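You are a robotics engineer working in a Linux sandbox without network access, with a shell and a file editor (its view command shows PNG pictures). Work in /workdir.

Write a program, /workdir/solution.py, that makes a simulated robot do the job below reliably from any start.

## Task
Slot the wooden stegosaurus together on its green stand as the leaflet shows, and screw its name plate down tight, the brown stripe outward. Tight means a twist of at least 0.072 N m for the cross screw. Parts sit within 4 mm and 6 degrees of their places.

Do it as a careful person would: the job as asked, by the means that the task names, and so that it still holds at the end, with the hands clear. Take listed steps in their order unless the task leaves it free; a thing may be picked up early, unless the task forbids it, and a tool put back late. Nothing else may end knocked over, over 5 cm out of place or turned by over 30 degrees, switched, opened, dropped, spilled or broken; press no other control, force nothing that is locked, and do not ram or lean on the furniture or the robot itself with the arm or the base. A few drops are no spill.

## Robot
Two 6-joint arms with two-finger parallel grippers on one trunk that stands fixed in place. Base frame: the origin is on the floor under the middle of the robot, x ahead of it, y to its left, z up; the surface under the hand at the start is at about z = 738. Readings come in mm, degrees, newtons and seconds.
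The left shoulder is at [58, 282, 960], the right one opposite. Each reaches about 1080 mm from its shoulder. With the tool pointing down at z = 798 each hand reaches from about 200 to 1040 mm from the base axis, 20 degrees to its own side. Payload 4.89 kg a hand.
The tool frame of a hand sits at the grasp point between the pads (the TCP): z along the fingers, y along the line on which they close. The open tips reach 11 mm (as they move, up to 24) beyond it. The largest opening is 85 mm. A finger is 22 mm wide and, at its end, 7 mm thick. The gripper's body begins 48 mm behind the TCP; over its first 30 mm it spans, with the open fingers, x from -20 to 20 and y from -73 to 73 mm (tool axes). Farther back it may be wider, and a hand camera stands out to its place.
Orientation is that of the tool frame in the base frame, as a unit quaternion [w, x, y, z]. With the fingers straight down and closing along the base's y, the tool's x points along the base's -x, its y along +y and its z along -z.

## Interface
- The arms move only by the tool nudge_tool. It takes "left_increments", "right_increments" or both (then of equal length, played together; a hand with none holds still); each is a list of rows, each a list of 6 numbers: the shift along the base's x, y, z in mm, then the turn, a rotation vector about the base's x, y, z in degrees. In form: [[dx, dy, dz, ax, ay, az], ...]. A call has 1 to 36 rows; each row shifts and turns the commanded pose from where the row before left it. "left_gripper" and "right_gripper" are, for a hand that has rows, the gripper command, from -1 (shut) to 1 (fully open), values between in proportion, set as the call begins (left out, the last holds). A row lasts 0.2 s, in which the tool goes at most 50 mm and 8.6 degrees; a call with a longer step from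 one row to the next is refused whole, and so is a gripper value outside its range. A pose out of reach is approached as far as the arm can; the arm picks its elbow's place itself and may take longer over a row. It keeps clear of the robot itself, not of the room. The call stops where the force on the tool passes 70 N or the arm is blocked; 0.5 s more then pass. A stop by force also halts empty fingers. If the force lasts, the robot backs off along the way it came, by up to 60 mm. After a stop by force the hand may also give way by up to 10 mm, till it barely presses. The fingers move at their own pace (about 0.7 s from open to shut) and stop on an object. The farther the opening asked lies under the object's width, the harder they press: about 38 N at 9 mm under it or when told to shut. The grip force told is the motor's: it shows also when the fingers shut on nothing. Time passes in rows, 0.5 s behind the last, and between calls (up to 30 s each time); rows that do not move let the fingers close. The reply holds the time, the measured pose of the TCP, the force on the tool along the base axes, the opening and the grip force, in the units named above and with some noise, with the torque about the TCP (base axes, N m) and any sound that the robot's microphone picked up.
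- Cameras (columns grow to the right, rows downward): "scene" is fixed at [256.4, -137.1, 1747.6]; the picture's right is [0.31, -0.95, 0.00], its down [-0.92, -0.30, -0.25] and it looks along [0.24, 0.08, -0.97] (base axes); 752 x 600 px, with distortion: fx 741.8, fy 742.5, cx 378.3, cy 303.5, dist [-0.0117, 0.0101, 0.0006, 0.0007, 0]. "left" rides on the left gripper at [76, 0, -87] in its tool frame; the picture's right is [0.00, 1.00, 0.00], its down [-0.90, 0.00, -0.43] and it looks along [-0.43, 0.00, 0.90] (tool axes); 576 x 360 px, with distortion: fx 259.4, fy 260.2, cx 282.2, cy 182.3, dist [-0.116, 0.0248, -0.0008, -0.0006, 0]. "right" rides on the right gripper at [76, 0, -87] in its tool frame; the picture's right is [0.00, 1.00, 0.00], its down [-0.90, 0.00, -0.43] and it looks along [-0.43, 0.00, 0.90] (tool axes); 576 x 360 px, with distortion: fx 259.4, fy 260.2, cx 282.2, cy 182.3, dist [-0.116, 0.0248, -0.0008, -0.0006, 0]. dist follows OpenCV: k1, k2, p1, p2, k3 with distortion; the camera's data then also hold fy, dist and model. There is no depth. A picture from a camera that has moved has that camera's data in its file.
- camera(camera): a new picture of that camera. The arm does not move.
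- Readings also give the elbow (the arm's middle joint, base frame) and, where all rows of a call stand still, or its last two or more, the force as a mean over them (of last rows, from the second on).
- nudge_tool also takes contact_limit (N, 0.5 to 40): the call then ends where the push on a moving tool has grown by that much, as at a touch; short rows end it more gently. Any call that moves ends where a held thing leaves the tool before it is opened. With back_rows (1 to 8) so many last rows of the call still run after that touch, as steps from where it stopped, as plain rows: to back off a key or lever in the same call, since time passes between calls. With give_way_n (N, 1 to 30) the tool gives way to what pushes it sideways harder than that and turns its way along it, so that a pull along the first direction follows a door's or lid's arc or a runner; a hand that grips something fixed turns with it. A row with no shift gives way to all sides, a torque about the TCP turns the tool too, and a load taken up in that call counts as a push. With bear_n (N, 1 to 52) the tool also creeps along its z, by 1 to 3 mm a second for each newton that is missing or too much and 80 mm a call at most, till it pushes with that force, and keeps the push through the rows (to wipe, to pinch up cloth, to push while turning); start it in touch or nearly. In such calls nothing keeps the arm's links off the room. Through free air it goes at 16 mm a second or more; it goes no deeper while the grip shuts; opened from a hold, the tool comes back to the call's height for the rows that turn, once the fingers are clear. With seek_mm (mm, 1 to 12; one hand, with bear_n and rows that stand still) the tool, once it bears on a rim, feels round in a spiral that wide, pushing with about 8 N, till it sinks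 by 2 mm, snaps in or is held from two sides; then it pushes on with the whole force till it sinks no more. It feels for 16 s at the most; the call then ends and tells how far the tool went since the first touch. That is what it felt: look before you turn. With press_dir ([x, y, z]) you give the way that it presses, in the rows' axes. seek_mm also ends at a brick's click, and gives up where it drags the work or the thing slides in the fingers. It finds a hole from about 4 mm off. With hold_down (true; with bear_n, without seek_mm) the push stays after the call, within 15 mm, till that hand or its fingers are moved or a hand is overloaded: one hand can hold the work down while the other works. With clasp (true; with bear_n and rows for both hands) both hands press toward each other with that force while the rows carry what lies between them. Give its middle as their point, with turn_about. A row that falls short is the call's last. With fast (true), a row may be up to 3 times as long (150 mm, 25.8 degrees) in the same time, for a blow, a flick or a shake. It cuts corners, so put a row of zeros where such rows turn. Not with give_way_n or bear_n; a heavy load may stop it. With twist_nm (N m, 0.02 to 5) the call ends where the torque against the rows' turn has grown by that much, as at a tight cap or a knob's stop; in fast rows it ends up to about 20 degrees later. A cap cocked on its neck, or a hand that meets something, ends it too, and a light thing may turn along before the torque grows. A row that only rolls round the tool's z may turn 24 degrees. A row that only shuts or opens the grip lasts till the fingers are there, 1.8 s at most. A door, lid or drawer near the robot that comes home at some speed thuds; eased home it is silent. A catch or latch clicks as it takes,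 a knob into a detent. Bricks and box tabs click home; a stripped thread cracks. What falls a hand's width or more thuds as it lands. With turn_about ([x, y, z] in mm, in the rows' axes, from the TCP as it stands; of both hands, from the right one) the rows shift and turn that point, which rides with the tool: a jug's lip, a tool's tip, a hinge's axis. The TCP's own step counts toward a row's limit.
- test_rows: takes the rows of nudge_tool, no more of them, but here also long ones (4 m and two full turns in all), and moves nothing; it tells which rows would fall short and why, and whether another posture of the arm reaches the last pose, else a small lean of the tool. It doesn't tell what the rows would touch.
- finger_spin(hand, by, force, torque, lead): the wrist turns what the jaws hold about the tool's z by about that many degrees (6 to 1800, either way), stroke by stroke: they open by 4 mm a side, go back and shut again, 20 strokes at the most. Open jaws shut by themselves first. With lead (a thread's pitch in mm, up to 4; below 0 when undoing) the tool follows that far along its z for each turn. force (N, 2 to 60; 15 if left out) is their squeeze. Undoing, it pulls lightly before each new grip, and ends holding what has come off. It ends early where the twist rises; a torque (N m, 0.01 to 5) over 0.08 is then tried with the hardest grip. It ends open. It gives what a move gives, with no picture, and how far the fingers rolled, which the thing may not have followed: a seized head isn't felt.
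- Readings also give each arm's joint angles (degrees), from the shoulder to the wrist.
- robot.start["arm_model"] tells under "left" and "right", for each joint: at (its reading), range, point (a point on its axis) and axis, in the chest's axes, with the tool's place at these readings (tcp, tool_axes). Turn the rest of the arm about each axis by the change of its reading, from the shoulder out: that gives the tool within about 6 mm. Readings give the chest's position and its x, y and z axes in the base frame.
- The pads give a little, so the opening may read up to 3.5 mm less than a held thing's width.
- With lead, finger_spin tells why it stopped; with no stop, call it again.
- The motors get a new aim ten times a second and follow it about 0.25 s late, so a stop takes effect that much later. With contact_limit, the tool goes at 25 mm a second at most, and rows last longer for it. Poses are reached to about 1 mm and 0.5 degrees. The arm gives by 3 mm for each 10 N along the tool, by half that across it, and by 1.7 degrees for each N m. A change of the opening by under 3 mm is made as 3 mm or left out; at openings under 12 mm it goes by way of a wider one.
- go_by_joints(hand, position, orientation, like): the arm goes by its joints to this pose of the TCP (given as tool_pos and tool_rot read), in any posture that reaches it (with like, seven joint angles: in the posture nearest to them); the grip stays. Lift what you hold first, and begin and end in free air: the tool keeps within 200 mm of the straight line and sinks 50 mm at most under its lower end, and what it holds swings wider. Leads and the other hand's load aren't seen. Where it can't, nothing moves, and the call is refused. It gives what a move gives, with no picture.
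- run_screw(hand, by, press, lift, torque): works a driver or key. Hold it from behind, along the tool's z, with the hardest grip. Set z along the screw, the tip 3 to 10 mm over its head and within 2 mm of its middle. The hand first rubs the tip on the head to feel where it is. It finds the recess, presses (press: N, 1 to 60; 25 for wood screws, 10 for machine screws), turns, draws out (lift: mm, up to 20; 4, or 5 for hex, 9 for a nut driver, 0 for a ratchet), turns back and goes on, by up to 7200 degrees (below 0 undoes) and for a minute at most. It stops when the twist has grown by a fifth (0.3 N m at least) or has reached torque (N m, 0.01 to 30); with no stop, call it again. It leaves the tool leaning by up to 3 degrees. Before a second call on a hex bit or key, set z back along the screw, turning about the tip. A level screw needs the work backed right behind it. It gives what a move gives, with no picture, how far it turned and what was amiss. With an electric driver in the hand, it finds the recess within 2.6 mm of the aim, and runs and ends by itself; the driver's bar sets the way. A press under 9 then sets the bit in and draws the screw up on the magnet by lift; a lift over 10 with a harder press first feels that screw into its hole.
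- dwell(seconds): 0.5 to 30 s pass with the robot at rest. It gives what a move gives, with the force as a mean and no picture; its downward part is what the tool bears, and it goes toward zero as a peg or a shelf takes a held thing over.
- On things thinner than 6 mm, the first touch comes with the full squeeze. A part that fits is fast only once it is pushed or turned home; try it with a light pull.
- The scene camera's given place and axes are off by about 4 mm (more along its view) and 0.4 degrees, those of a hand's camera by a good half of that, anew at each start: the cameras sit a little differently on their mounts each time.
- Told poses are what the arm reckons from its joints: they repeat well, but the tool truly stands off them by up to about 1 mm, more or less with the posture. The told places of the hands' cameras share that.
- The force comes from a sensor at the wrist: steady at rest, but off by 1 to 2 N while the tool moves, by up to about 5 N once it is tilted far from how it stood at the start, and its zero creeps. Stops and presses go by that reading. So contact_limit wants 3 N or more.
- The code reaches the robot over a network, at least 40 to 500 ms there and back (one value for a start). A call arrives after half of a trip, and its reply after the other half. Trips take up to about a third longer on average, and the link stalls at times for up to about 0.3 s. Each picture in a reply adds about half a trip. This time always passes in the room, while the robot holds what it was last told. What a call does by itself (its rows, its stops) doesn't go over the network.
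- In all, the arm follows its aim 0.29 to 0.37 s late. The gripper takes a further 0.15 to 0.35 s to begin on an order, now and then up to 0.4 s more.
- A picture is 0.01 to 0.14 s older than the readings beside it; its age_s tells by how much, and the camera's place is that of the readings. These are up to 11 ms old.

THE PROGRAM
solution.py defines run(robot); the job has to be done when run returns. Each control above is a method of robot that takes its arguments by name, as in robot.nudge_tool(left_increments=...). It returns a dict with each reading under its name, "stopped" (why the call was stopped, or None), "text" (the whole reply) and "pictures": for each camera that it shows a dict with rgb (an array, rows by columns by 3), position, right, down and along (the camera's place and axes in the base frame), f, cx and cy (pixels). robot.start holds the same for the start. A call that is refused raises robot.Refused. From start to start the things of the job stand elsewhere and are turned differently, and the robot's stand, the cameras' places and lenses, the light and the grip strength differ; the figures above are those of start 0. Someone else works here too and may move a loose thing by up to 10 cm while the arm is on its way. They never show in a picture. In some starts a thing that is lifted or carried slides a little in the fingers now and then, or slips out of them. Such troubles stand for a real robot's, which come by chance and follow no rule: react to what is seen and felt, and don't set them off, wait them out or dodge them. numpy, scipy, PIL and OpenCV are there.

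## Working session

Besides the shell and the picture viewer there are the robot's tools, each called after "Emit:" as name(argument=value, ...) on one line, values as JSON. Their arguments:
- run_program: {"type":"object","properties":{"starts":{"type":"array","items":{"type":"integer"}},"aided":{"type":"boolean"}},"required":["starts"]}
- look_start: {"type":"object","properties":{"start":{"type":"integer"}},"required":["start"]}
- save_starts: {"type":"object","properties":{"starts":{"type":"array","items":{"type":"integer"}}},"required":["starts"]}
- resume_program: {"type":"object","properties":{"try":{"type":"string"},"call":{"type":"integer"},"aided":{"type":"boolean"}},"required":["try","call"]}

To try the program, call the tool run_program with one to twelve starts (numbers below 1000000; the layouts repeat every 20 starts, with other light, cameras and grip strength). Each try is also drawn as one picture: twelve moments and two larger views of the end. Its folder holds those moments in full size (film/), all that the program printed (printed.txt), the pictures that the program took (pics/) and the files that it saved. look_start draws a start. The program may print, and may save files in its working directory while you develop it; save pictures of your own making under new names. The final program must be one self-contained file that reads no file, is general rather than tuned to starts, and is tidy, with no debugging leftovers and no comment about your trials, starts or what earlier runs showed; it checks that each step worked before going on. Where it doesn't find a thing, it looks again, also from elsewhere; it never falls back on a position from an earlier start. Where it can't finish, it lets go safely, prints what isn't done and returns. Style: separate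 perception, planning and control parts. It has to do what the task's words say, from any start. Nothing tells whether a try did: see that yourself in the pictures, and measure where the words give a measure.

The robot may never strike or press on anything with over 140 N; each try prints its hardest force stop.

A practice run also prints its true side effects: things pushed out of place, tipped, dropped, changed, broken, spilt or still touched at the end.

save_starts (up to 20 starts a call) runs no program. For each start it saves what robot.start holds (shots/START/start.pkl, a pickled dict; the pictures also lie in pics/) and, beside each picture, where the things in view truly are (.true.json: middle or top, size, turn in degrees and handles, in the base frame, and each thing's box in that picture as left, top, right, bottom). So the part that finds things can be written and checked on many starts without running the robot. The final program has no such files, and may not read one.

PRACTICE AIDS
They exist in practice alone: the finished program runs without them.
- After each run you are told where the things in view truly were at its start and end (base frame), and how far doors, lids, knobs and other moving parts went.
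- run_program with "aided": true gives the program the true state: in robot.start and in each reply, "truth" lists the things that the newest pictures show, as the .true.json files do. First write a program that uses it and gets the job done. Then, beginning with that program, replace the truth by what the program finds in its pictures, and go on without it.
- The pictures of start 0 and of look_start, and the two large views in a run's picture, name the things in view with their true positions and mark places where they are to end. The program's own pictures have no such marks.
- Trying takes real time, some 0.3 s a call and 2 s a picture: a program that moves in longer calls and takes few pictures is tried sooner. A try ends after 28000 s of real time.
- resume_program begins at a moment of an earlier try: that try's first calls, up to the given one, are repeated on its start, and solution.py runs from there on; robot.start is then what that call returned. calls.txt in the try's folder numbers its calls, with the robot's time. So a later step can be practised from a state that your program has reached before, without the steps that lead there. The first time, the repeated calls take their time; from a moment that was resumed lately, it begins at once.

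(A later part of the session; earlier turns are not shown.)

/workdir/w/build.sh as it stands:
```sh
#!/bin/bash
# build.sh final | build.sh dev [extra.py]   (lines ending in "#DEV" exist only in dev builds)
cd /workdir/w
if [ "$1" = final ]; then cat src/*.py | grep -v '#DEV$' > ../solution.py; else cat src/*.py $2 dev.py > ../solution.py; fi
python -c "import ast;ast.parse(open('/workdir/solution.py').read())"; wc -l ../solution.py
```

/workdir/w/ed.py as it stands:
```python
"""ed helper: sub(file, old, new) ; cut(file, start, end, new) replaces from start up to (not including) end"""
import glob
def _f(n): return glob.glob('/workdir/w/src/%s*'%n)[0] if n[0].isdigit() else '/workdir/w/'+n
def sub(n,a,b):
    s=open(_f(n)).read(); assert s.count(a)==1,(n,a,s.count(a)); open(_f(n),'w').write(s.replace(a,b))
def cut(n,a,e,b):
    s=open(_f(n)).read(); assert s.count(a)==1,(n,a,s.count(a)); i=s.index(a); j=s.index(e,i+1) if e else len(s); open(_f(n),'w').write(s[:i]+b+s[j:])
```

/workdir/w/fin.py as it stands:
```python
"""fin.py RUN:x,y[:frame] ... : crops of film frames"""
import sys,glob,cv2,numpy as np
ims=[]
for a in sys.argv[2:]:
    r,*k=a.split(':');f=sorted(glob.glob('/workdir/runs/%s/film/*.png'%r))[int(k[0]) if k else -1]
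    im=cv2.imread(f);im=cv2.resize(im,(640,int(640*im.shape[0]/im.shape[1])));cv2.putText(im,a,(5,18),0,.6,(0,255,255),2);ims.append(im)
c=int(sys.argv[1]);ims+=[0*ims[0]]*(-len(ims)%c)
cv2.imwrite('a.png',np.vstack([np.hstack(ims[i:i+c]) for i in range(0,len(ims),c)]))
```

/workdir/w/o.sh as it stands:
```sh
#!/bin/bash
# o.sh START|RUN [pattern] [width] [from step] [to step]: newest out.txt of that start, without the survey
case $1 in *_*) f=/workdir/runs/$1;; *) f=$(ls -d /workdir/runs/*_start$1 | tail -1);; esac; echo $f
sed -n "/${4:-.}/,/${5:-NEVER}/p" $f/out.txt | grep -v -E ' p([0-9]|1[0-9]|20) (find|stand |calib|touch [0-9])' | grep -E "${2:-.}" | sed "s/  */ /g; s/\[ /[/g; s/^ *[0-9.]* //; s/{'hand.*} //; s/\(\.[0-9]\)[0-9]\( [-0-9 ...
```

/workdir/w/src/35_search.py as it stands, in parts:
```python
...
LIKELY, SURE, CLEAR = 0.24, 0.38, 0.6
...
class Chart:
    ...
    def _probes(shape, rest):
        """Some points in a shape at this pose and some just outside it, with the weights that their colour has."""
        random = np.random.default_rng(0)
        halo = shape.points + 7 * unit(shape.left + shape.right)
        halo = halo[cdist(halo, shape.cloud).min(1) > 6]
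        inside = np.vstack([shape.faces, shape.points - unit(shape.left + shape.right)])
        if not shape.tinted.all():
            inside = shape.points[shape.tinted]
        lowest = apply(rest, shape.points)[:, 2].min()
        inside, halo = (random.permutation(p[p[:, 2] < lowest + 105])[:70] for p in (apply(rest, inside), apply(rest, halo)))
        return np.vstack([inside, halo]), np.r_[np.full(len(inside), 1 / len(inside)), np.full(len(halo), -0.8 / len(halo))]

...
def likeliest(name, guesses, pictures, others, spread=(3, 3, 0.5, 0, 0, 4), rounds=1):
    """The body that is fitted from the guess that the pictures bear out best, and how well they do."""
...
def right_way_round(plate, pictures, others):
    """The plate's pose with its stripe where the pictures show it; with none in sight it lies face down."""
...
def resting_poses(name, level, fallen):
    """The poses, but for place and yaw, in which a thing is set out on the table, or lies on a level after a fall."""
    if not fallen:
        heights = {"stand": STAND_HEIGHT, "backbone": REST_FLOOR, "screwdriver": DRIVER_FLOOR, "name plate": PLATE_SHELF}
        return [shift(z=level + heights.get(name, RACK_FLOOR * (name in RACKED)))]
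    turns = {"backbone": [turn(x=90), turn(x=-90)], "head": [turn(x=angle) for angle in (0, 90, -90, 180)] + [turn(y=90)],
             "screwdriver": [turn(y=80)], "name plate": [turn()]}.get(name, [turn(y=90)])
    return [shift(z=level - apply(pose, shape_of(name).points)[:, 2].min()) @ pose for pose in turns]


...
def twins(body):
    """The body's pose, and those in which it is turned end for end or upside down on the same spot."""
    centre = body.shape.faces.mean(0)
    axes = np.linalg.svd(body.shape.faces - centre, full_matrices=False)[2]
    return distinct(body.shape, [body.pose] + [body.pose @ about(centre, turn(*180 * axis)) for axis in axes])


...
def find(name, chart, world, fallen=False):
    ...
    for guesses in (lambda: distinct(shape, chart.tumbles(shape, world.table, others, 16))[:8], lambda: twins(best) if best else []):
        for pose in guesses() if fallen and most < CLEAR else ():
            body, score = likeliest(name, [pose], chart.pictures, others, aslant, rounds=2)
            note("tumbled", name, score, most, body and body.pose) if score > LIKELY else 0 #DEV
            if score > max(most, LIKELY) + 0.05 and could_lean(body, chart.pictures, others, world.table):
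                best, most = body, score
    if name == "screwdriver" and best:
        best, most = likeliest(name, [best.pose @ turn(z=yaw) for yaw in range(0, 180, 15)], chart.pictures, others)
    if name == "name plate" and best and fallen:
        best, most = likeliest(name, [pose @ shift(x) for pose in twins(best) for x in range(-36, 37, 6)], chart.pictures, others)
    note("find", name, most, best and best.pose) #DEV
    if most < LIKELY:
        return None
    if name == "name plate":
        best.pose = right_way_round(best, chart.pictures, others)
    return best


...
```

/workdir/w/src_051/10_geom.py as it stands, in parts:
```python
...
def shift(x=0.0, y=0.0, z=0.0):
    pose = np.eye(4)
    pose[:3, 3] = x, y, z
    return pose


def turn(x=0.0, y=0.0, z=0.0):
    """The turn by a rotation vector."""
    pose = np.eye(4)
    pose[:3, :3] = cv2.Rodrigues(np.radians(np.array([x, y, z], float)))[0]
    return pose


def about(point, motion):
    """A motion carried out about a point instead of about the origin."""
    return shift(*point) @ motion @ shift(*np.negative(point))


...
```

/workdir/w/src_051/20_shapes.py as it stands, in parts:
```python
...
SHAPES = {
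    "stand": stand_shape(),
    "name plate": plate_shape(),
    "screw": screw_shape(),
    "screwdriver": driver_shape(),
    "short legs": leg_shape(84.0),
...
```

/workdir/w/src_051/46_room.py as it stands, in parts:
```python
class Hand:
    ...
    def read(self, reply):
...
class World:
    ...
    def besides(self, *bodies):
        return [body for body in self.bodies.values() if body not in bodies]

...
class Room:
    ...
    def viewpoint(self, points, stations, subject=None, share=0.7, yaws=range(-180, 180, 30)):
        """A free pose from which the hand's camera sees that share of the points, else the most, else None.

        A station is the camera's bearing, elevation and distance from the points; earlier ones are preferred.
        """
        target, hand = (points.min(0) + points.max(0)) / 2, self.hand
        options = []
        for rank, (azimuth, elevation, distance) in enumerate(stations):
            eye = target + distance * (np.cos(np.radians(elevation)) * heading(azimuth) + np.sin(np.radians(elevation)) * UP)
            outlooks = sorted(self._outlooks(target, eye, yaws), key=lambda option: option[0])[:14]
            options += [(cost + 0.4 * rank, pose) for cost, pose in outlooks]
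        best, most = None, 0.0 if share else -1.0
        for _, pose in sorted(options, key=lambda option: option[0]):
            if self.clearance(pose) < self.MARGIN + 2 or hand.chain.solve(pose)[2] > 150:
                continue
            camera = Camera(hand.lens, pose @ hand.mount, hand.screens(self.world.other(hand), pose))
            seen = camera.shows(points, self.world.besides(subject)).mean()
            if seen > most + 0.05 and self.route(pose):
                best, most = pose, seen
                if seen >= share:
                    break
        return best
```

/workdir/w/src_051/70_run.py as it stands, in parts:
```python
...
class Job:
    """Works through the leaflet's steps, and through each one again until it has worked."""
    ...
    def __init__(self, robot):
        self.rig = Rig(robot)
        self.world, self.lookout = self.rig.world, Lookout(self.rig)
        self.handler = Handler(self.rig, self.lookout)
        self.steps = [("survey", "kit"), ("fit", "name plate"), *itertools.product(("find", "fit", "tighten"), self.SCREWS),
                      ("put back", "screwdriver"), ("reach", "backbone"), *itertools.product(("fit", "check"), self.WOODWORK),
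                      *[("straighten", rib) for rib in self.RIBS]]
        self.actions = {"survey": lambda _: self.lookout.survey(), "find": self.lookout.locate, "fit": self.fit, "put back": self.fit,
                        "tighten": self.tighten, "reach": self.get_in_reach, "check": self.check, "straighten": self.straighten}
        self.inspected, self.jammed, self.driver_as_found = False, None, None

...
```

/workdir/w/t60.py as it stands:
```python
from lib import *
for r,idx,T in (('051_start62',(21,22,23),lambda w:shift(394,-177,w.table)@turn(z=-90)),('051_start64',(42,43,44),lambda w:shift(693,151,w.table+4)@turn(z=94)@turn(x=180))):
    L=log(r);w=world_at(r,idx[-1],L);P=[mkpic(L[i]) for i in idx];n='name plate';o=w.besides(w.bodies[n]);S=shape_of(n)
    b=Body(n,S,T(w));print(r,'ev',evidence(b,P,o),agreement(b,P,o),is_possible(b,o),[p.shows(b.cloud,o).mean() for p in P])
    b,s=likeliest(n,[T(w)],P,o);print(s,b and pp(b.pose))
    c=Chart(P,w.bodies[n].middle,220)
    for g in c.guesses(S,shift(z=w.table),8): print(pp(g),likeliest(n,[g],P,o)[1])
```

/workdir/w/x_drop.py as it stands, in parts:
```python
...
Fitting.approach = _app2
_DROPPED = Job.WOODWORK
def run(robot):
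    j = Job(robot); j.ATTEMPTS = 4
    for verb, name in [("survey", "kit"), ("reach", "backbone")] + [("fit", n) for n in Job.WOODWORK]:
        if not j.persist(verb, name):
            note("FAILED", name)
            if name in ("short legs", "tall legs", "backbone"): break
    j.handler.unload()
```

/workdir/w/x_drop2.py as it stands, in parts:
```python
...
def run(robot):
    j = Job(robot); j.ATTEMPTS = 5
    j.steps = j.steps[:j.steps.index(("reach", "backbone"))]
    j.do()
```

```bash
cd /workdir/w && python - <<'E'
from ed import *
sub('35','''        halo = halo[cdist(halo, shape.cloud).min(1) > 6]
''','''        if shape is SHAPES["name plate"]:
            halo = np.vstack([shape.points * (1, 1.7, 1), shape.cloud * (1.45, 0.9, 1)])
        halo = halo[cdist(halo, shape.cloud).min(1) > 6]
''')
sub('35','''    if name == "name plate" and best and fallen:
        best, most = likeliest(name, [pose @ shift(x) for pose in twins(best) for x in range(-36, 37, 6)], chart.pictures, others)
''','''    if name == "name plate" and best and fallen:
        ways = [about(shape.middle, turn(x=roll) @ turn(z=yaw)) for roll, yaw in itertools.product((0, 180), repeat=2)]
        best, most = likeliest(name, [best.pose @ shift(x) @ way for way in ways for x in range(-18, 19, 6)], chart.pictures, others)
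        most *= most > SURE
''')
sub('35','"name plate": [turn()]}','"name plate": [turn(), turn(x=180)]}')
sub('46','''self.world.besides(subject)).mean()''','''screening).mean()''')
sub('46','''        options = []
        for rank,''','''        screening, options = [body for body in self.world.besides(subject) if not body.lost], []
        for rank,''')
E
python t60.py;  python t52.py "051_start*" "name plate"; cat t8.py | head -30
```

```text
051_start62 ev 0.535755206481582 0.535755206481582 True [np.float64(1.0), np.float64(1.0), np.float64(0.9914285714285714)]
0.5550055238170338 [393.85 -176.18 734.17 | 0.00 0.00 -89.80]
[396.57 -173.42 734.17 | 0.00 0.00 -90.00] 0.5524267462537022
[393.57 -176.42 734.17 | 0.00 0.00 90.00] 0.44461579579796134
[249.57 -185.42 734.17 | 0.00 0.00 -90.00] 0.37271061715249765
[237.57 -344.42 734.17 | 0.00 0.00 -105.00] 0.24007282938091853
[243.57 -170.42 734.17 | 0.00 0.00 90.00] 0.25279010888605047
[249.57 -188.42 734.17 | 0.00 0.00 90.00] 0.27882933706320906
[234.57 -353.42 734.17 | 0.00 0.00 75.00] 0.2670213716439478
[249.57 -221.42 734.17 | 0.00 0.00 -90.00] 0.3332097797718629
051_start64 ev 0.6523758343203975 0.6523758343203975 True [np.float64(1.0), np.float64(1.0), np.float64(1.0)]
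0.6656948357890127 [693.12 150.78 733.98 | 180.00 0.00 93.96]
[695.84 151.26 730.07 | 0.00 0.00 -90.00] 0.45560626283146294
[689.84 148.26 730.07 | 0.00 0.00 90.00] 0.4584650612936854
[854.84 319.26 730.07 | 0.00 0.00 -15.00] 0.20042265625904332
[749.84 337.26 730.07 | 0.00 0.00 -15.00] 0.19675449597739425
[725.84 340.26 730.07 | 0.00 0.00 165.00] 0.2156513661031846
[743.84 337.26 730.07 | 0.00 0.00 165.00] 0.214264662090135
[770.84 331.26 730.07 | 0.00 0.00 165.00] 0.21531450957558598
[788.84 328.26 730.07 | 0.00 0.00 165.00] 0.21017056970787207
60 34 name plate | true [ 480 -134  756] y-91 t0 | 0.45 [ 480. -134.  757.] y-91 t0 4s
62 33 name plate | true [ 394 -177  736] y-90 t0 |  2s
62 46 name plate | true [ 394 -177  736] y-90 t0 |  3s
62 59 name plate | true [ 394 -177  736] y-90 t0 |  1s
62 72 name plate | true [ 394 -177  736] y-90 t0 |  1s
62 95 name plate | true [ 394 -177  736] y-90 t0 |  3s
62 99 name plate | true [ 394 -177  736] y-90 t0 |  7s
62 112 name plate | true [ 394 -177  736] y-90 t0 |  7s
62 135 name plate | true [ 394 -177  736] y-90 t0 |  7s
64 33 name plate | true [] | 0.59 [588. -12. 748.] y79 t180 plan 2 7s
64 37 name plate | true [ 546 -105  748] y-135 t160 | 0.49 [ 547. -105.  748.] y45 t163 plan 2 9s
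64 40 name plate | true [ 546 -105  748] y-135 t160 | 0.51 [ 546. -105.  748.] y-135 t161 plan 2 10s
64 44 name plate | true [693 151 732] y94 t180 | 0.67 [693. 151. 732.] y-86 t180 plan 2 6s
64 47 name plate | true [693 151 732] y94 t180 |  8s
64 51 name plate | true [667 102 742] y44 t168 | 0.60 [667. 102. 742.] y-136 t169 plan 2 6s
64 54 name plate | true [667 102 742] y44 t168 | 0.68 [667. 102. 742.] y45 t167 plan 2 6s
68 33 name plate | true [ 723 -117  758] y66 t0 | 0.57 [ 723. -116.  757.] y66 t0 plan 1 4s
71 34 name plate | true [503  58 767] y-92 t0 | 0.63 [503.  58. 767.] y-92 t0 2s
75 34 name plate | true [699 -39 751] y-78 t0 | 0.67 [699. -39. 751.] y-78 t0 3s
from lib import *
import time,sys
C=pickle.load(open('c14.pkl','rb'))
for r in S14[int(sys.argv[1])::2]:
    L=log(r);B=true_bodies(L);P=[mkpic(l,C[r]) for l in L];t=time.time();w=World([]);w.table=B['stand'].pose[2,3]-16;w.bodies['stand']=B['stand']
    ch=Chart(P,B['stand'].middle,480);o=r[-2:]
    for n in Lookout.STOCK:
        b=find(n,ch,w)
        if not b: o+=' NO '+n;continue
        w.bodies[n]=b
        if n not in B: continue
        d,a=gap(b.pose,B[n].pose)
        if 'rib' in n or 'legs' in n or 'rack' in n or 'tail' in n or 'driver' in n: a=min(a,180-a)
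        if d>3+5*(n=='leaflet') or a>3 and n!='screwdriver': o+=' %s !%d,%d'%(n,d,a)
    print(o,'%.0fs'%(time.time()-t),flush=True)
```

```bash
cd /workdir/w && python - <<'E'
from ed import *
sub('35','''        most *= most > SURE
''','')
sub('35','''    if most < LIKELY:
        return None
    if name == "name plate":
        best.pose = right_way_round(best, chart.pictures, others)
    return best
''','''    if name == "name plate" and best:
        best.pose = right_way_round(best, chart.pictures, others)
    blank = name == "name plate" and best and best.pose[2, 2] < 0
    return best if most > (SURE if blank else LIKELY) else None
''')
s=open('x_drop.py').read()
s=s.replace('_DROPPED = Job.WOODWORK','_DROPPED = ("name plate", *Job.WOODWORK)').replace('[("survey", "kit"), ','[("survey", "kit"), ("fit", "name plate"), ').replace('j.ATTEMPTS = 4','j.ATTEMPTS = 5')
open('x_drop.py','w').write(s)
E
export OMP_NUM_THREADS=1 OPENBLAS_NUM_THREADS=1; (python t8.py 0 > t8a.txt & python t8.py 1 > t8b.txt; wait); cat t8a.txt t8b.txt; ./build.sh dev x_drop.py
```

```text
21 22s
24 blue rib !2,3 23s
29 21s
33 22s
37 22s
23 22s
28 23s
31 22s
35 21s
38 22s
3361 ../solution.py
```

Emit:
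run_program(starts=[63,64,65,67,69,74], aided=true)

```text
start 63: the program ran to its end; ended at 2885 s after 1241 calls; force stops 0; side effects: none; picture: runs/052_start63/film.png
truly, at the start (base frame, mm): dinosaur stand middle [773.0, -34.0, 746.0], turned -80.0 degrees; short leg frame middle [730.0, -266.0, 784.0], turned 39.0 degrees; tall leg frame middle [819.0, 213.0, 793.0], turned -20.0 degrees; red rib middle [732.0, 244.0, 781.0], turned -20.0 degrees; orange rib middle [694.0, -295.0, 791.0], turned 39.0 degrees; yellow rib middle [775.0, 229.0, 787.0], turned -20.0 degrees; blue rib middle [689.0, 260.0, 774.0], turned -20.0 degrees; tail spike piece middle [658.0, -324.0, 766.0], turned 39.0 degrees; dinosaur backbone middle [916.0, 21.0, 790.0], turned -81.0 degrees; dinosaur head middle [766.0, 126.0, 750.0], turned -170.0 degrees; name plate middle [622.0, 58.0, 760.0], turned -88.0 degrees; cross screw middle [681.0, -113.0, 742.0], turned 151.0 degrees; cross screw middle [849.0, -272.0, 742.0], turned 171.0 degrees; stubby screwdriver middle [630.0, -146.0, 790.0], turned 88.0 degrees; fittings stand middle [626.0, -38.0, 756.0], turned -88.0 degrees; slotted stand middle [754.0, 237.0, 745.0], turned -110.0 degrees
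truly, at the end (base frame, mm): dinosaur stand middle [778.0, -10.0, 746.0], turned -82.0 degrees; short leg frame middle [788.0, 57.0, 784.0], turned 98.0 degrees; tall leg frame middle [805.0, -70.0, 793.0], turned -82.0 degrees; red rib middle [791.0, 23.0, 855.0], turned 98.0 degrees; orange rib middle [796.0, -9.0, 859.0], turned 98.0 degrees; yellow rib middle [800.0, -41.0, 856.0], turned 99.0 degrees; blue rib middle [809.0, -102.0, 834.0], turned 98.0 degrees; tail spike piece middle [814.0, -136.0, 826.0], turned -83.0 degrees; dinosaur backbone middle [797.0, -20.0, 832.0], turned -82.0 degrees; dinosaur head middle [632.0, 148.0, 748.0], turned 60.0 degrees; name plate middle [702.0, -36.0, 740.0], turned -79.0 degrees; cross screw middle [681.0, -113.0, 742.0], turned 151.0 degrees; cross screw middle [849.0, -272.0, 742.0], turned 171.0 degrees; slotted stand middle [753.0, 237.0, 745.0], turned -109.0 degrees; fittings stand middle [626.0, -38.0, 756.0], turned -88.0 degrees; stubby screwdriver middle [630.0, -146.0, 790.0], turned 88.0 degrees
Couldn't fit the head: no hand can take the head there.

start 64: the program ran to its end; ended at 3331 s after 1442 calls; force stops 0; side effects: none; picture: runs/052_start64/film.png
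truly, at the start (base frame, mm): dinosaur stand middle [611.0, -16.0, 738.0], turned -103.0 degrees; short leg frame middle [506.0, -257.0, 776.0], turned -13.0 degrees; tall leg frame middle [607.0, 153.0, 785.0], turned -25.0 degrees; red rib middle [523.0, 192.0, 773.0], turned -25.0 degrees; orange rib middle [462.0, -246.0, 783.0], turned -13.0 degrees; yellow rib middle [565.0, 172.0, 779.0], turned -25.0 degrees; blue rib middle [482.0, 211.0, 766.0], turned -25.0 degrees; tail spike piece middle [417.0, -236.0, 758.0], turned -13.0 degrees; dinosaur backbone middle [738.0, -56.0, 782.0], turned -101.0 degrees; dinosaur head middle [570.0, 299.0, 742.0], turned 131.0 degrees; name plate middle [492.0, 60.0, 752.0], turned -109.0 degrees; cross screw middle [617.0, 304.0, 734.0], turned -177.0 degrees; cross screw middle [687.0, -309.0, 734.0], turned 76.0 degrees; stubby screwdriver middle [424.0, -132.0, 783.0], turned 67.0 degrees; fittings stand middle [461.0, -31.0, 748.0], turned -109.0 degrees; slotted stand middle [462.0, -246.0, 737.0], turned -103.0 degrees
truly, at the end (base frame, mm): dinosaur stand middle [564.0, -120.0, 738.0], turned -130.0 degrees; short leg frame middle [620.0, -85.0, 777.0], turned -131.0 degrees; tall leg frame middle [548.0, -191.0, 791.0], turned 51.0 degrees; red rib middle [635.0, -138.0, 840.0], turned -131.0 degrees; orange rib middle [619.0, -166.0, 846.0], turned -131.0 degrees; yellow rib middle [599.0, -191.0, 849.0], turned -128.0 degrees; blue rib middle [680.0, -128.0, 733.0], turned 29.0 degrees; tail spike piece middle [622.0, -257.0, 754.0], turned -117.0 degrees; dinosaur backbone middle [595.0, -165.0, 831.0], turned -129.0 degrees; dinosaur head middle [570.0, 299.0, 742.0], turned 131.0 degrees; name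 plate middle [533.0, -91.0, 748.0], turned -131.0 degrees; cross screw middle [617.0, 304.0, 734.0], turned -177.0 degrees; cross screw middle [702.0, -360.0, 734.0], turned 62.0 degrees; slotted stand middle [463.0, -247.0, 737.0], turned -103.0 degrees; stubby screwdriver middle [424.0, -133.0, 783.0], turned 67.0 degrees; backbone rest middle [741.0, -43.0, 761.0], turned -101.0 degrees
Couldn't fit the blue rib: the blue rib isn't where it was.
Couldn't fit the tail spikes: the backbone wasn't found.
Couldn't fit the head: the backbone wasn't found.

start 65: the program ran to its end; ended at 498 s after 180 calls; force stops 0; side effects: none; picture: runs/052_start65/film.png
truly, at the start (base frame, mm): dinosaur stand middle [734.0, -125.0, 753.0], turned -70.0 degrees; short leg frame middle [924.0, -342.0, 791.0], turned 0.0 degrees; tall leg frame middle [819.0, 176.0, 799.0], turned 17.0 degrees; red rib middle [731.0, 149.0, 788.0], turned 17.0 degrees; orange rib middle [878.0, -343.0, 798.0], turned 0.0 degrees; yellow rib middle [775.0, 163.0, 793.0], turned 17.0 degrees; blue rib middle [687.0, 136.0, 781.0], turned 17.0 degrees; tail spike piece middle [832.0, -343.0, 773.0], turned 0.0 degrees; dinosaur backbone middle [871.0, -109.0, 797.0], turned -80.0 degrees; dinosaur head middle [807.0, 75.0, 756.0], turned 82.0 degrees; name plate middle [595.0, -55.0, 767.0], turned -86.0 degrees; cross screw middle [733.0, 35.0, 748.0], turned 103.0 degrees; cross screw middle [553.0, 10.0, 748.0], turned -123.0 degrees; stubby screwdriver middle [608.0, -259.0, 797.0], turned 90.0 degrees; red round brick middle [689.0, 322.0, 756.0], turned 101.0 degrees; white two-by-three brick middle [601.0, 342.0, 756.0], turned -78.0 degrees
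truly, at the end (base frame, mm): dinosaur stand middle [735.0, -127.0, 753.0], turned -71.0 degrees; short leg frame middle [732.0, -61.0, 791.0], turned -70.0 degrees; tall leg frame middle [780.0, 136.0, 784.0], turned 60.0 degrees; red rib middle [731.0, 149.0, 788.0], turned 17.0 degrees; orange rib middle [878.0, -342.0, 798.0], turned 0.0 degrees; yellow rib middle [776.0, 163.0, 793.0], turned 17.0 degrees; blue rib middle [687.0, 136.0, 781.0], turned 17.0 degrees; tail spike piece middle [832.0, -342.0, 773.0], turned 0.0 degrees; dinosaur backbone middle [871.0, -109.0, 797.0], turned -79.0 degrees; dinosaur head middle [807.0, 74.0, 756.0], turned 82.0 degrees; name plate middle [695.0, -140.0, 763.0], turned -70.0 degrees; cross screw middle [733.0, 35.0, 748.0], turned 103.0 degrees; cross screw middle [553.0, 10.0, 748.0], turned -123.0 degrees; slotted stand middle [753.0, 156.0, 752.0], turned -73.0 degrees; red round brick middle [689.0, 322.0, 756.0], turned 101.0 degrees; white two-by-three brick middle [601.0, 342.0, 756.0], turned -78.0 degrees
Couldn't fit the tall legs: no hand can take the tall legs there.

start 67: the program ran to its end; ended at 1835 s after 723 calls; force stops 0; side effects: none; picture: runs/052_start67/film.png
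truly, at the start (base frame, mm): dinosaur stand middle [526.0, -180.0, 747.0], turned -102.0 degrees; short leg frame middle [555.0, -441.0, 785.0], turned -44.0 degrees; tall leg frame middle [610.0, -1.0, 793.0], turned -19.0 degrees; red rib middle [523.0, 29.0, 782.0], turned -19.0 degrees; orange rib middle [522.0, -409.0, 792.0], turned -44.0 degrees; yellow rib middle [567.0, 14.0, 787.0], turned -19.0 degrees; blue rib middle [480.0, 44.0, 775.0], turned -19.0 degrees; tail spike piece middle [489.0, -377.0, 767.0], turned -44.0 degrees; dinosaur backbone middle [650.0, -254.0, 791.0], turned -103.0 degrees; dinosaur head middle [443.0, 127.0, 750.0], turned -175.0 degrees; name plate middle [386.0, -144.0, 761.0], turned -106.0 degrees; cross screw middle [375.0, -463.0, 742.0], turned -158.0 degrees; cross screw middle [349.0, -42.0, 742.0], turned -153.0 degrees; slotted stand middle [522.0, -409.0, 746.0], turned -134.0 degrees; stubby screwdriver middle [330.0, -340.0, 791.0], turned 70.0 degrees; red round brick middle [609.0, 227.0, 750.0], turned 83.0 degrees
truly, at the end (base frame, mm): dinosaur stand middle [527.0, -183.0, 747.0], turned -102.0 degrees; short leg frame middle [559.0, -124.0, 785.0], turned 78.0 degrees; tall leg frame middle [533.0, -249.0, 793.0], turned -103.0 degrees; red rib middle [553.0, -155.0, 845.0], turned -102.0 degrees; orange rib middle [547.0, -186.0, 852.0], turned 78.0 degrees; yellow rib middle [540.0, -218.0, 852.0], turned -102.0 degrees; blue rib middle [543.0, -63.0, 750.0], turned -87.0 degrees; tail spike piece middle [519.0, -314.0, 833.0], turned -102.0 degrees; dinosaur backbone middle [543.0, -200.0, 827.0], turned -102.0 degrees; dinosaur head middle [576.0, -50.0, 828.0], turned -102.0 degrees; name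 plate middle [485.0, -174.0, 757.0], turned -102.0 degrees; cross screw middle [349.0, -42.0, 742.0], turned -153.0 degrees; backbone rest middle [654.0, -241.0, 769.0], turned -102.0 degrees; slotted stand middle [546.0, 24.0, 746.0], turned -104.0 degrees; stegosaurus leaflet middle [835.0, -351.0, 871.0], turned -88.0 degrees; slotted stand middle [522.0, -409.0, 746.0], turned -134.0 degrees
Couldn't fit the blue rib: no hand can take the blue rib there.

start 69: the program ran to its end; ended at 509 s after 208 calls; force stops 0; side effects: none; picture: runs/052_start69/film.png
truly, at the start (base frame, mm): dinosaur stand middle [879.0, -117.0, 755.0], turned -97.0 degrees; short leg frame middle [912.0, -369.0, 793.0], turned -23.0 degrees; tall leg frame middle [931.0, 127.0, 802.0], turned 0.0 degrees; red rib middle [839.0, 126.0, 790.0], turned 0.0 degrees; orange rib middle [870.0, -351.0, 800.0], turned -23.0 degrees; yellow rib middle [885.0, 126.0, 796.0], turned 0.0 degrees; blue rib middle [793.0, 126.0, 783.0], turned 0.0 degrees; tail spike piece middle [828.0, -333.0, 775.0], turned -23.0 degrees; dinosaur backbone middle [1012.0, -105.0, 799.0], turned -91.0 degrees; dinosaur head middle [721.0, 4.0, 759.0], turned -158.0 degrees; name plate middle [773.0, -132.0, 769.0], turned -96.0 degrees; cross screw middle [681.0, -318.0, 751.0], turned 107.0 degrees; cross screw middle [884.0, 17.0, 751.0], turned 11.0 degrees; stubby screwdriver middle [750.0, -335.0, 799.0], turned 80.0 degrees; fittings stand middle [762.0, -228.0, 765.0], turned -96.0 degrees; pink two-by-three brick middle [835.0, 425.0, 759.0], turned -95.0 degrees
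truly, at the end (base frame, mm): dinosaur stand middle [880.0, -115.0, 755.0], turned -97.0 degrees; short leg frame middle [906.0, -54.0, 793.0], turned -97.0 degrees; tall leg frame middle [891.0, -181.0, 802.0], turned 83.0 degrees; red rib middle [838.0, 126.0, 790.0], turned 1.0 degrees; orange rib middle [870.0, -351.0, 800.0], turned -23.0 degrees; yellow rib middle [884.0, 126.0, 796.0], turned 1.0 degrees; blue rib middle [792.0, 125.0, 783.0], turned 1.0 degrees; tail spike piece middle [828.0, -333.0, 775.0], turned -23.0 degrees; dinosaur backbone middle [974.0, -117.0, 806.0], turned -92.0 degrees; dinosaur head middle [721.0, 4.0, 759.0], turned -158.0 degrees; name plate middle [836.0, -109.0, 765.0], turned -97.0 degrees; cross screw middle [681.0, -318.0, 751.0], turned 107.0 degrees; cross screw middle [884.0, 17.0, 751.0], turned 11.0 degrees; backbone rest middle [974.0, -103.0, 778.0], turned -92.0 degrees; slotted stand middle [861.0, 126.0, 754.0], turned -89.0 degrees; fittings stand middle [762.0, -228.0, 765.0], turned -96.0 degrees
Couldn't fit the backbone: no hand can take the backbone there.

start 74: the program ran to its end; ended at 2815 s after 1097 calls; force stops 0; side effects: none; picture: runs/052_start74/film.png
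truly, at the start (base frame, mm): dinosaur stand middle [663.0, -4.0, 739.0], turned -72.0 degrees; short leg frame middle [710.0, -285.0, 777.0], turned -11.0 degrees; tall leg frame middle [640.0, 215.0, 785.0], turned -8.0 degrees; red rib middle [549.0, 228.0, 774.0], turned -8.0 degrees; orange rib middle [665.0, -276.0, 784.0], turned -11.0 degrees; yellow rib middle [595.0, 222.0, 779.0], turned -8.0 degrees; blue rib middle [504.0, 234.0, 767.0], turned -8.0 degrees; tail spike piece middle [620.0, -267.0, 759.0], turned -11.0 degrees; dinosaur backbone middle [793.0, -32.0, 783.0], turned -79.0 degrees; dinosaur head middle [452.0, 126.0, 742.0], turned 43.0 degrees; name plate middle [535.0, 21.0, 753.0], turned -88.0 degrees; cross screw middle [703.0, -371.0, 735.0], turned -178.0 degrees; cross screw middle [825.0, -200.0, 734.0], turned 33.0 degrees; stubby screwdriver middle [544.0, -182.0, 783.0], turned 89.0 degrees; fittings stand middle [540.0, -75.0, 749.0], turned -88.0 degrees; red round brick middle [639.0, 409.0, 743.0], turned 99.0 degrees
truly, at the end (base frame, mm): dinosaur stand middle [661.0, 27.0, 739.0], turned -78.0 degrees; short leg frame middle [667.0, 93.0, 777.0], turned -78.0 degrees; tall leg frame middle [693.0, -32.0, 786.0], turned 102.0 degrees; red rib middle [525.0, 87.0, 735.0], turned 95.0 degrees; orange rib middle [681.0, 30.0, 844.0], turned -78.0 degrees; yellow rib middle [695.0, -38.0, 848.0], turned 102.0 degrees; blue rib middle [645.0, -67.0, 749.0], turned 97.0 degrees; tail spike piece middle [706.0, -98.0, 825.0], turned 102.0 degrees; dinosaur backbone middle [683.0, 16.0, 819.0], turned -79.0 degrees; dinosaur head middle [652.0, 166.0, 820.0], turned -78.0 degrees; name plate middle [618.0, 14.0, 749.0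], turned -81.0 degrees; cross screw middle [703.0, -371.0, 735.0], turned -178.0 degrees; cross screw middle [825.0, -200.0, 734.0], turned 33.0 degrees; slotted stand middle [571.0, 224.0, 738.0], turned -100.0 degrees; fittings stand middle [540.0, -75.0, 749.0], turned -88.0 degrees; backbone rest middle [790.0, -19.0, 761.0], turned -79.0 degrees
Couldn't fit the red rib: the red rib isn't where it was.
Couldn't fit the yellow rib: the yellow rib wasn't found.
Couldn't fit the blue rib: the blue rib isn't where it was.
```

```bash
cd /workdir/w; for s in 63 64 65 67 69 74; do echo == $s; grep -E "TROUBLE|DROP|Trace|Error|FAILED|any hold|stopover" ../runs/052_start$s/out.txt | sed -E 's/^ *[0-9.]+ c[0-9]+ //; s/\[.*//; s/TROUBLE (the )?//; s/isn.t where it was/gone/; s/no hand can take the/nohand/' | tr '\n' ';' ; echo; done; python fin.py 3 052_start63 052_start64 052_start65 052_start67 052_start69 052_start74
```

```text
== 63
p21 DROP name plate ;p21 name plate gone;p27 any hold left ;p28 name plate gone;p34 any hold left ;p35 name plate gone;p41 any hold left ;p76 DROP short legs ;p83 tall legs gone;p90 DROP tall legs ;p90 tall legs gone;p96 any hold left ;p113 DROP backbone ;p113 backbone gone;p120 backbone gone;p138 DROP red rib ;p138 red rib gone;p147 stand gone;p160 DROP orange rib ;p160 orange rib gone;p174 DROP yellow rib ;p174 yellow rib gone;p191 yellow rib gone;p207 DROP blue rib ;p207 blue rib gone;p226 DROP tail spikes ;p226 tail spikes gone;p339 tail spikes isn't home;p360 DROP head ;p360 head gone;p369 any hold left ;p376 nohand head there;p376 any hold right ;p383 nohand head there;p383 any hold left ;p384 head gone;p390 any hold right ;p397 nohand head there;p397 FAILED head;
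== 64
p22 DROP name plate ;p22 name plate gone;p29 DROP short legs ;p38 DROP tall legs ;p38 tall legs gone;p56 DROP backbone ;p56 backbone gone;p65 backbone isn't home;p79 DROP red rib ;p79 red rib gone;p95 DROP orange rib ;p95 orange rib gone;p102 orange rib gone;p128 DROP yellow rib ;p128 yellow rib gone;p137 yellow rib isn't home;p149 DROP blue rib ;p149 blue rib gone;p155 any hold left ;p162 nohand blue rib there;p162 any hold right ;p177 left arm didn't get there (stopped in row 3 (left hand): the held thing left the tool; the commanded pose is now the measured one);p182 left arm didn't get there (stopped in row 3 (left hand): the held thing left the tool; the commanded pose is now the measured one);p190 blue rib gone;p190 FAILED blue rib;p193 stand gone;p193 DROP tail spikes ;p193 tail spikes gone;p211 stand gone;p317 blue rib wasn't found;p350 backbone wasn't found;p350 FAILED tail spikes;p383 backbone wasn't found;p416 backbone wasn't found;p449 backbone wasn't found;p482 backbone wasn't found;p515 backbone wasn't found;p515 FAILED head;
== 65
p22 DROP name plate ;p22 name plate gone;p29 DROP short legs ;p29 short legs gone;p45 DROP tall legs ;p45 tall legs gone;p51 nohand tall legs there;p51 nohand tall legs there;p51 nohand tall legs there;p51 nohand tall legs there;p51 FAILED tall legs;
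== 67
p22 DROP name plate ;p22 name plate gone;p33 DROP short legs ;p33 short legs gone;p49 DROP tall legs ;p49 tall legs gone;p65 DROP backbone ;p65 backbone gone;p74 backbone isn't home;p89 DROP red rib ;p89 red rib gone;p106 red rib gone;p112 any hold left ;p129 DROP orange rib ;p129 orange rib gone;p145 DROP yellow rib ;p145 yellow rib gone;p161 DROP blue rib ;p161 blue rib gone;p167 nohand blue rib there;p167 nohand blue rib there;p167 nohand blue rib there;p167 nohand blue rib there;p167 FAILED blue rib;p170 DROP tail spikes ;p170 tail spikes gone;p180 DROP head ;p180 head gone;
== 69
p21 DROP name plate ;p21 name plate gone;p31 DROP short legs ;p36 DROP tall legs ;p36 tall legs gone;p52 DROP backbone ;p52 backbone gone;p55 nohand backbone there;p55 nohand backbone there;p55 nohand backbone there;p55 nohand backbone there;p55 FAILED backbone;
== 74
p22 DROP name plate ;p22 name plate gone;p29 DROP short legs ;p29 short legs gone;p43 DROP tall legs ;p43 tall legs gone;p61 DROP backbone ;p61 backbone gone;p70 backbone isn't home;p88 backbone is stuck;p97 backbone isn't home;p108 DROP red rib ;p108 red rib gone;p115 red rib gone;p122 red rib gone;p129 red rib gone;p136 red rib gone;p136 FAILED red rib;p139 DROP orange rib ;p139 orange rib gone;p149 DROP yellow rib ;p149 yellow rib gone;p165 yellow rib isn't home;p172 yellow rib gone;p211 yellow rib wasn't found;p247 yellow rib wasn't found;p247 FAILED yellow rib;p248 DROP blue rib ;p248 blue rib gone;p255 blue rib gone;p262 blue rib gone;p269 blue rib gone;p276 blue rib gone;p276 FAILED blue rib;p290 DROP tail spikes ;p290 tail spikes gone;p310 DROP head ;p310 head gone;
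```

View /workdir/w/a.png

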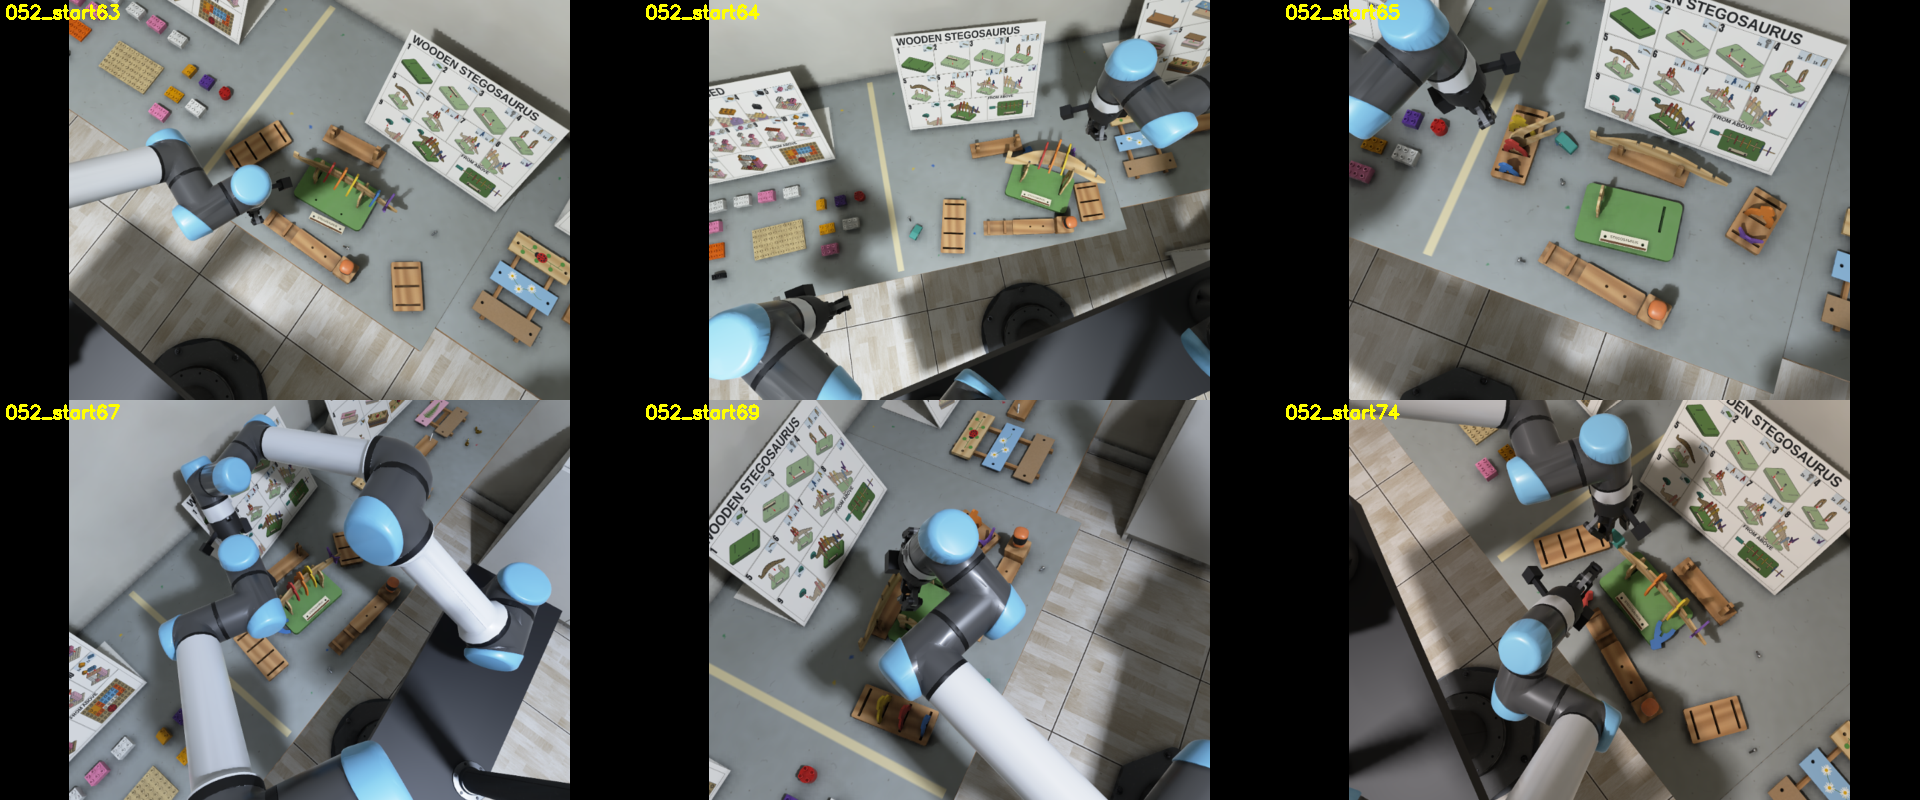

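```bash
cd /workdir/w && ./o.sh 74 "" 170 "DROP red" "FAILED red" | grep -v tumbled | cut -c1-170 | head -24; grep -n -A7 "^c$(./o.sh 74 "hover red" 100 "DROP red" "FAILED red" | sed -n 2p | sed -E 's/^c([0-9]+).*/\1/' | awk '{print $1+1}') " ../runs/052_start74/calls.log | cut -c1-230; echo; ./o.sh 74 "" 170 "DROP blue" "FAILED blue" | grep -v tumbled | cut -c1-170 | head -16
```

```text
/workdir/runs/052_start74
c382 p108 DROP red rib [624.3 104.6 865.0 | 0.2 -0.0 -48.1] [-115.1 -1.3 119.3 | 0.2 -0.0 23.5]
c384 p108 TROUBLE the red rib isn't where it was
c385 p108 STEP fit red rib
c392 p111 TRUTH red rib [528 70 743] y86 t97 rel[-112. -105. -4.]
c392 p111 find red rib 0.71 [489.2 63.7 747.2 | 105.5 -61.6 85.2]
c398 p114 TRUTH red rib [528 70 743] y86 t97 rel[-112. -105. -4.]
c398 p114 find red rib 0.68 [489.5 63.7 747.4 | -105.4 61.5 -94.6]
c398 p114 plan red rib left [-18.9 0.0 4.0 | -0.0 90.0 0.0] 2.00 right [0.0 0.0 84.4 | 180.0 0.0 90.0] 0.50
c401 p115 hover red rib 0.67 [489.8 63.1 747.4 | -105.3 61.5 -94.5] [0.2 -0.5 0.2 | 0.0 -0.0 0.0]
c401 p115 TRUTH red rib [528 70 743] y86 t97 rel[-112. -105. -4.]
c404 p115 low -5.41
c407 p115 grasp red rib 0.0 52.00 [0.4 1.5 0.7]
c407 p115 TROUBLE the red rib isn't where it was
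c408 p115 STEP fit red rib
c414 p118 TRUTH red rib [529 69 743] y93 t97 rel[-111. -104. -4.]
c414 p118 find red rib 0.72 [491.5 58.0 747.9 | 105.7 -60.9 91.7]
c420 p121 TRUTH red rib [529 69 743] y93 t97 rel[-111. -104. -4.]
c420 p121 find red rib 0.69 [491.8 58.2 748.3 | 105.8 -60.5 91.6]
c420 p121 plan red rib left [18.9 0.0 4.0 | 180.0 90.0 0.0] 2.00 right [0.0 0.0 84.4 | 180.0 0.0 90.0] 0.50
c423 p122 hover red rib 0.67 [491.9 57.9 748.1 | 105.4 -60.6 91.8] [-0.3 0.2 0.0 | -0.2 0.0 0.0]
c423 p122 TRUTH red rib [529 69 743] y93 t97 rel[-111. -104. -4.]
c426 p122 low -5.50
c429 p122 grasp red rib 0.0 52.00 [-0.3 2. 0.8]
287:c402 nudge_tool left {'left_increments': [1.6, -6.1, -11.0, 0.0, -0.1, -0.0, 4], 'contact_limit': 4.0} [491.7, 88.5, 792.4] [0.3, 2.0, 1.3] [-0.18, 0.05, 0.04] 64.8 None None
288-c403 nudge_tool left {'left_increments': [2.9, -13.7, -26.8, 0.0, -0.1, 0.0, 12], 'contact_limit': 4.0} [494.6, 74.9, 766.0] [0.0, 2.2, 1.3] [-0.19, 0.02, 0.05] 64.8 None None
289-c404 nudge_tool left {'left_increments': [0.9, -4.5, -8.8, 0.1, 0.0, 0.0, 11], 'contact_limit': 3.0} [494.7, 74.1, 764.8] [0.3, 2.2, 1.6] [-0.15, 0.03, 0.06] 64.8 stopped in row 4 (left hand): the force on the tool changed by 
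290-c405 nudge_tool left {'left_increments': [-0.6, 1.6, 3.3, 0.1, 0.1, 0.0, 1]} [494.1, 75.6, 768.0] [0.1, 1.4, 0.8] [-0.11, 0.02, 0.03] 64.8 None None
291-c406 nudge_tool left {'left_increments': [0.0, 0.0, 0.0, 0.0, 0.0, 0.0, 1], 'left_gripper': 0.17647058823529416} [494.1, 75.6, 768.1] [0.4, 1.5, 0.6] [-0.15, 0.08, 0.01] 50.0 None None
292-c407 nudge_tool left {'left_increments': [0.0, 0.0, 0.0, 0.0, 0.0, 0.0, 1], 'left_gripper': -1.0} [494.2, 75.5, 768.2] [0.4, 1.5, 0.7] [-0.13, 0.07, -0.01] 0.0 None None
293-c408 nudge_tool left {'left_increments': [0.3, -0.1, 30.1, 0.5, 0.1, -0.1, 9], 'contact_limit': 15.0} [494.0, 75.9, 798.1] [0.4, 1.7, 1.1] [-0.15, 0.06, 0.03] 0.0 None None
294-c409 nudge_tool left {'left_increments': [23.4, -4.1, 128.6, 28.2, -13.0, -8.8, 6]} [517.2, 71.8, 927.4] [-0.6, 0.1, 0.4] [-0.03, -0.07, 0.0] 0.0 None None

/workdir/runs/052_start74
c781 p248 DROP blue rib [683.6 -30.5 911.7 | -0.1 -0.2 110.9] [56.7 4.9 166.0 | -0.1 -0.2 -172.5]
c783 p248 TROUBLE the blue rib isn't where it was
c785 p248 STEP fit blue rib
c791 p251 TRUTH blue rib [654 -71 749] y-4 t90 rel[88. -34. 2.]
c791 p251 find blue rib 0.72 [680.0 -54.9 748.4 | 149.1 90.0 0.0]
c797 p254 TRUTH blue rib [654 -71 749] y-4 t90 rel[88. -34. 2.]
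c797 p254 find blue rib 0.65 [680.1 -54.9 748.6 | 149.2 90.0 0.0]
c797 p254 plan blue rib left [-19.3 0.0 10.2 | 180.0 -72.0 0.0] 3.20 right [0.0 0.0 73.4 | 180.0 0.0 -90.0] 1.00
c801 p255 hover blue rib 0.65 [680.4 -54.8 748.6 | 2.7 89.9 -146.4] [0.0 0.0 -0.3 | -0.1 -0.0 0.0]
c801 p255 TRUTH blue rib [654 -71 749] y-4 t90 rel[88. -34. 2.]
c803 p255 TROUBLE the blue rib isn't where it was
c805 p255 STEP fit blue rib
c812 p258 TRUTH blue rib [654 -71 749] y100 t90 rel[88. -34. 2.]
c812 p258 find blue rib 0.64 [680.1 -54.7 748.3 | 149.0 90.0 0.0]
c818 p261 TRUTH blue rib [654 -71 749] y100 t90 rel[88. -34. 2.]
```

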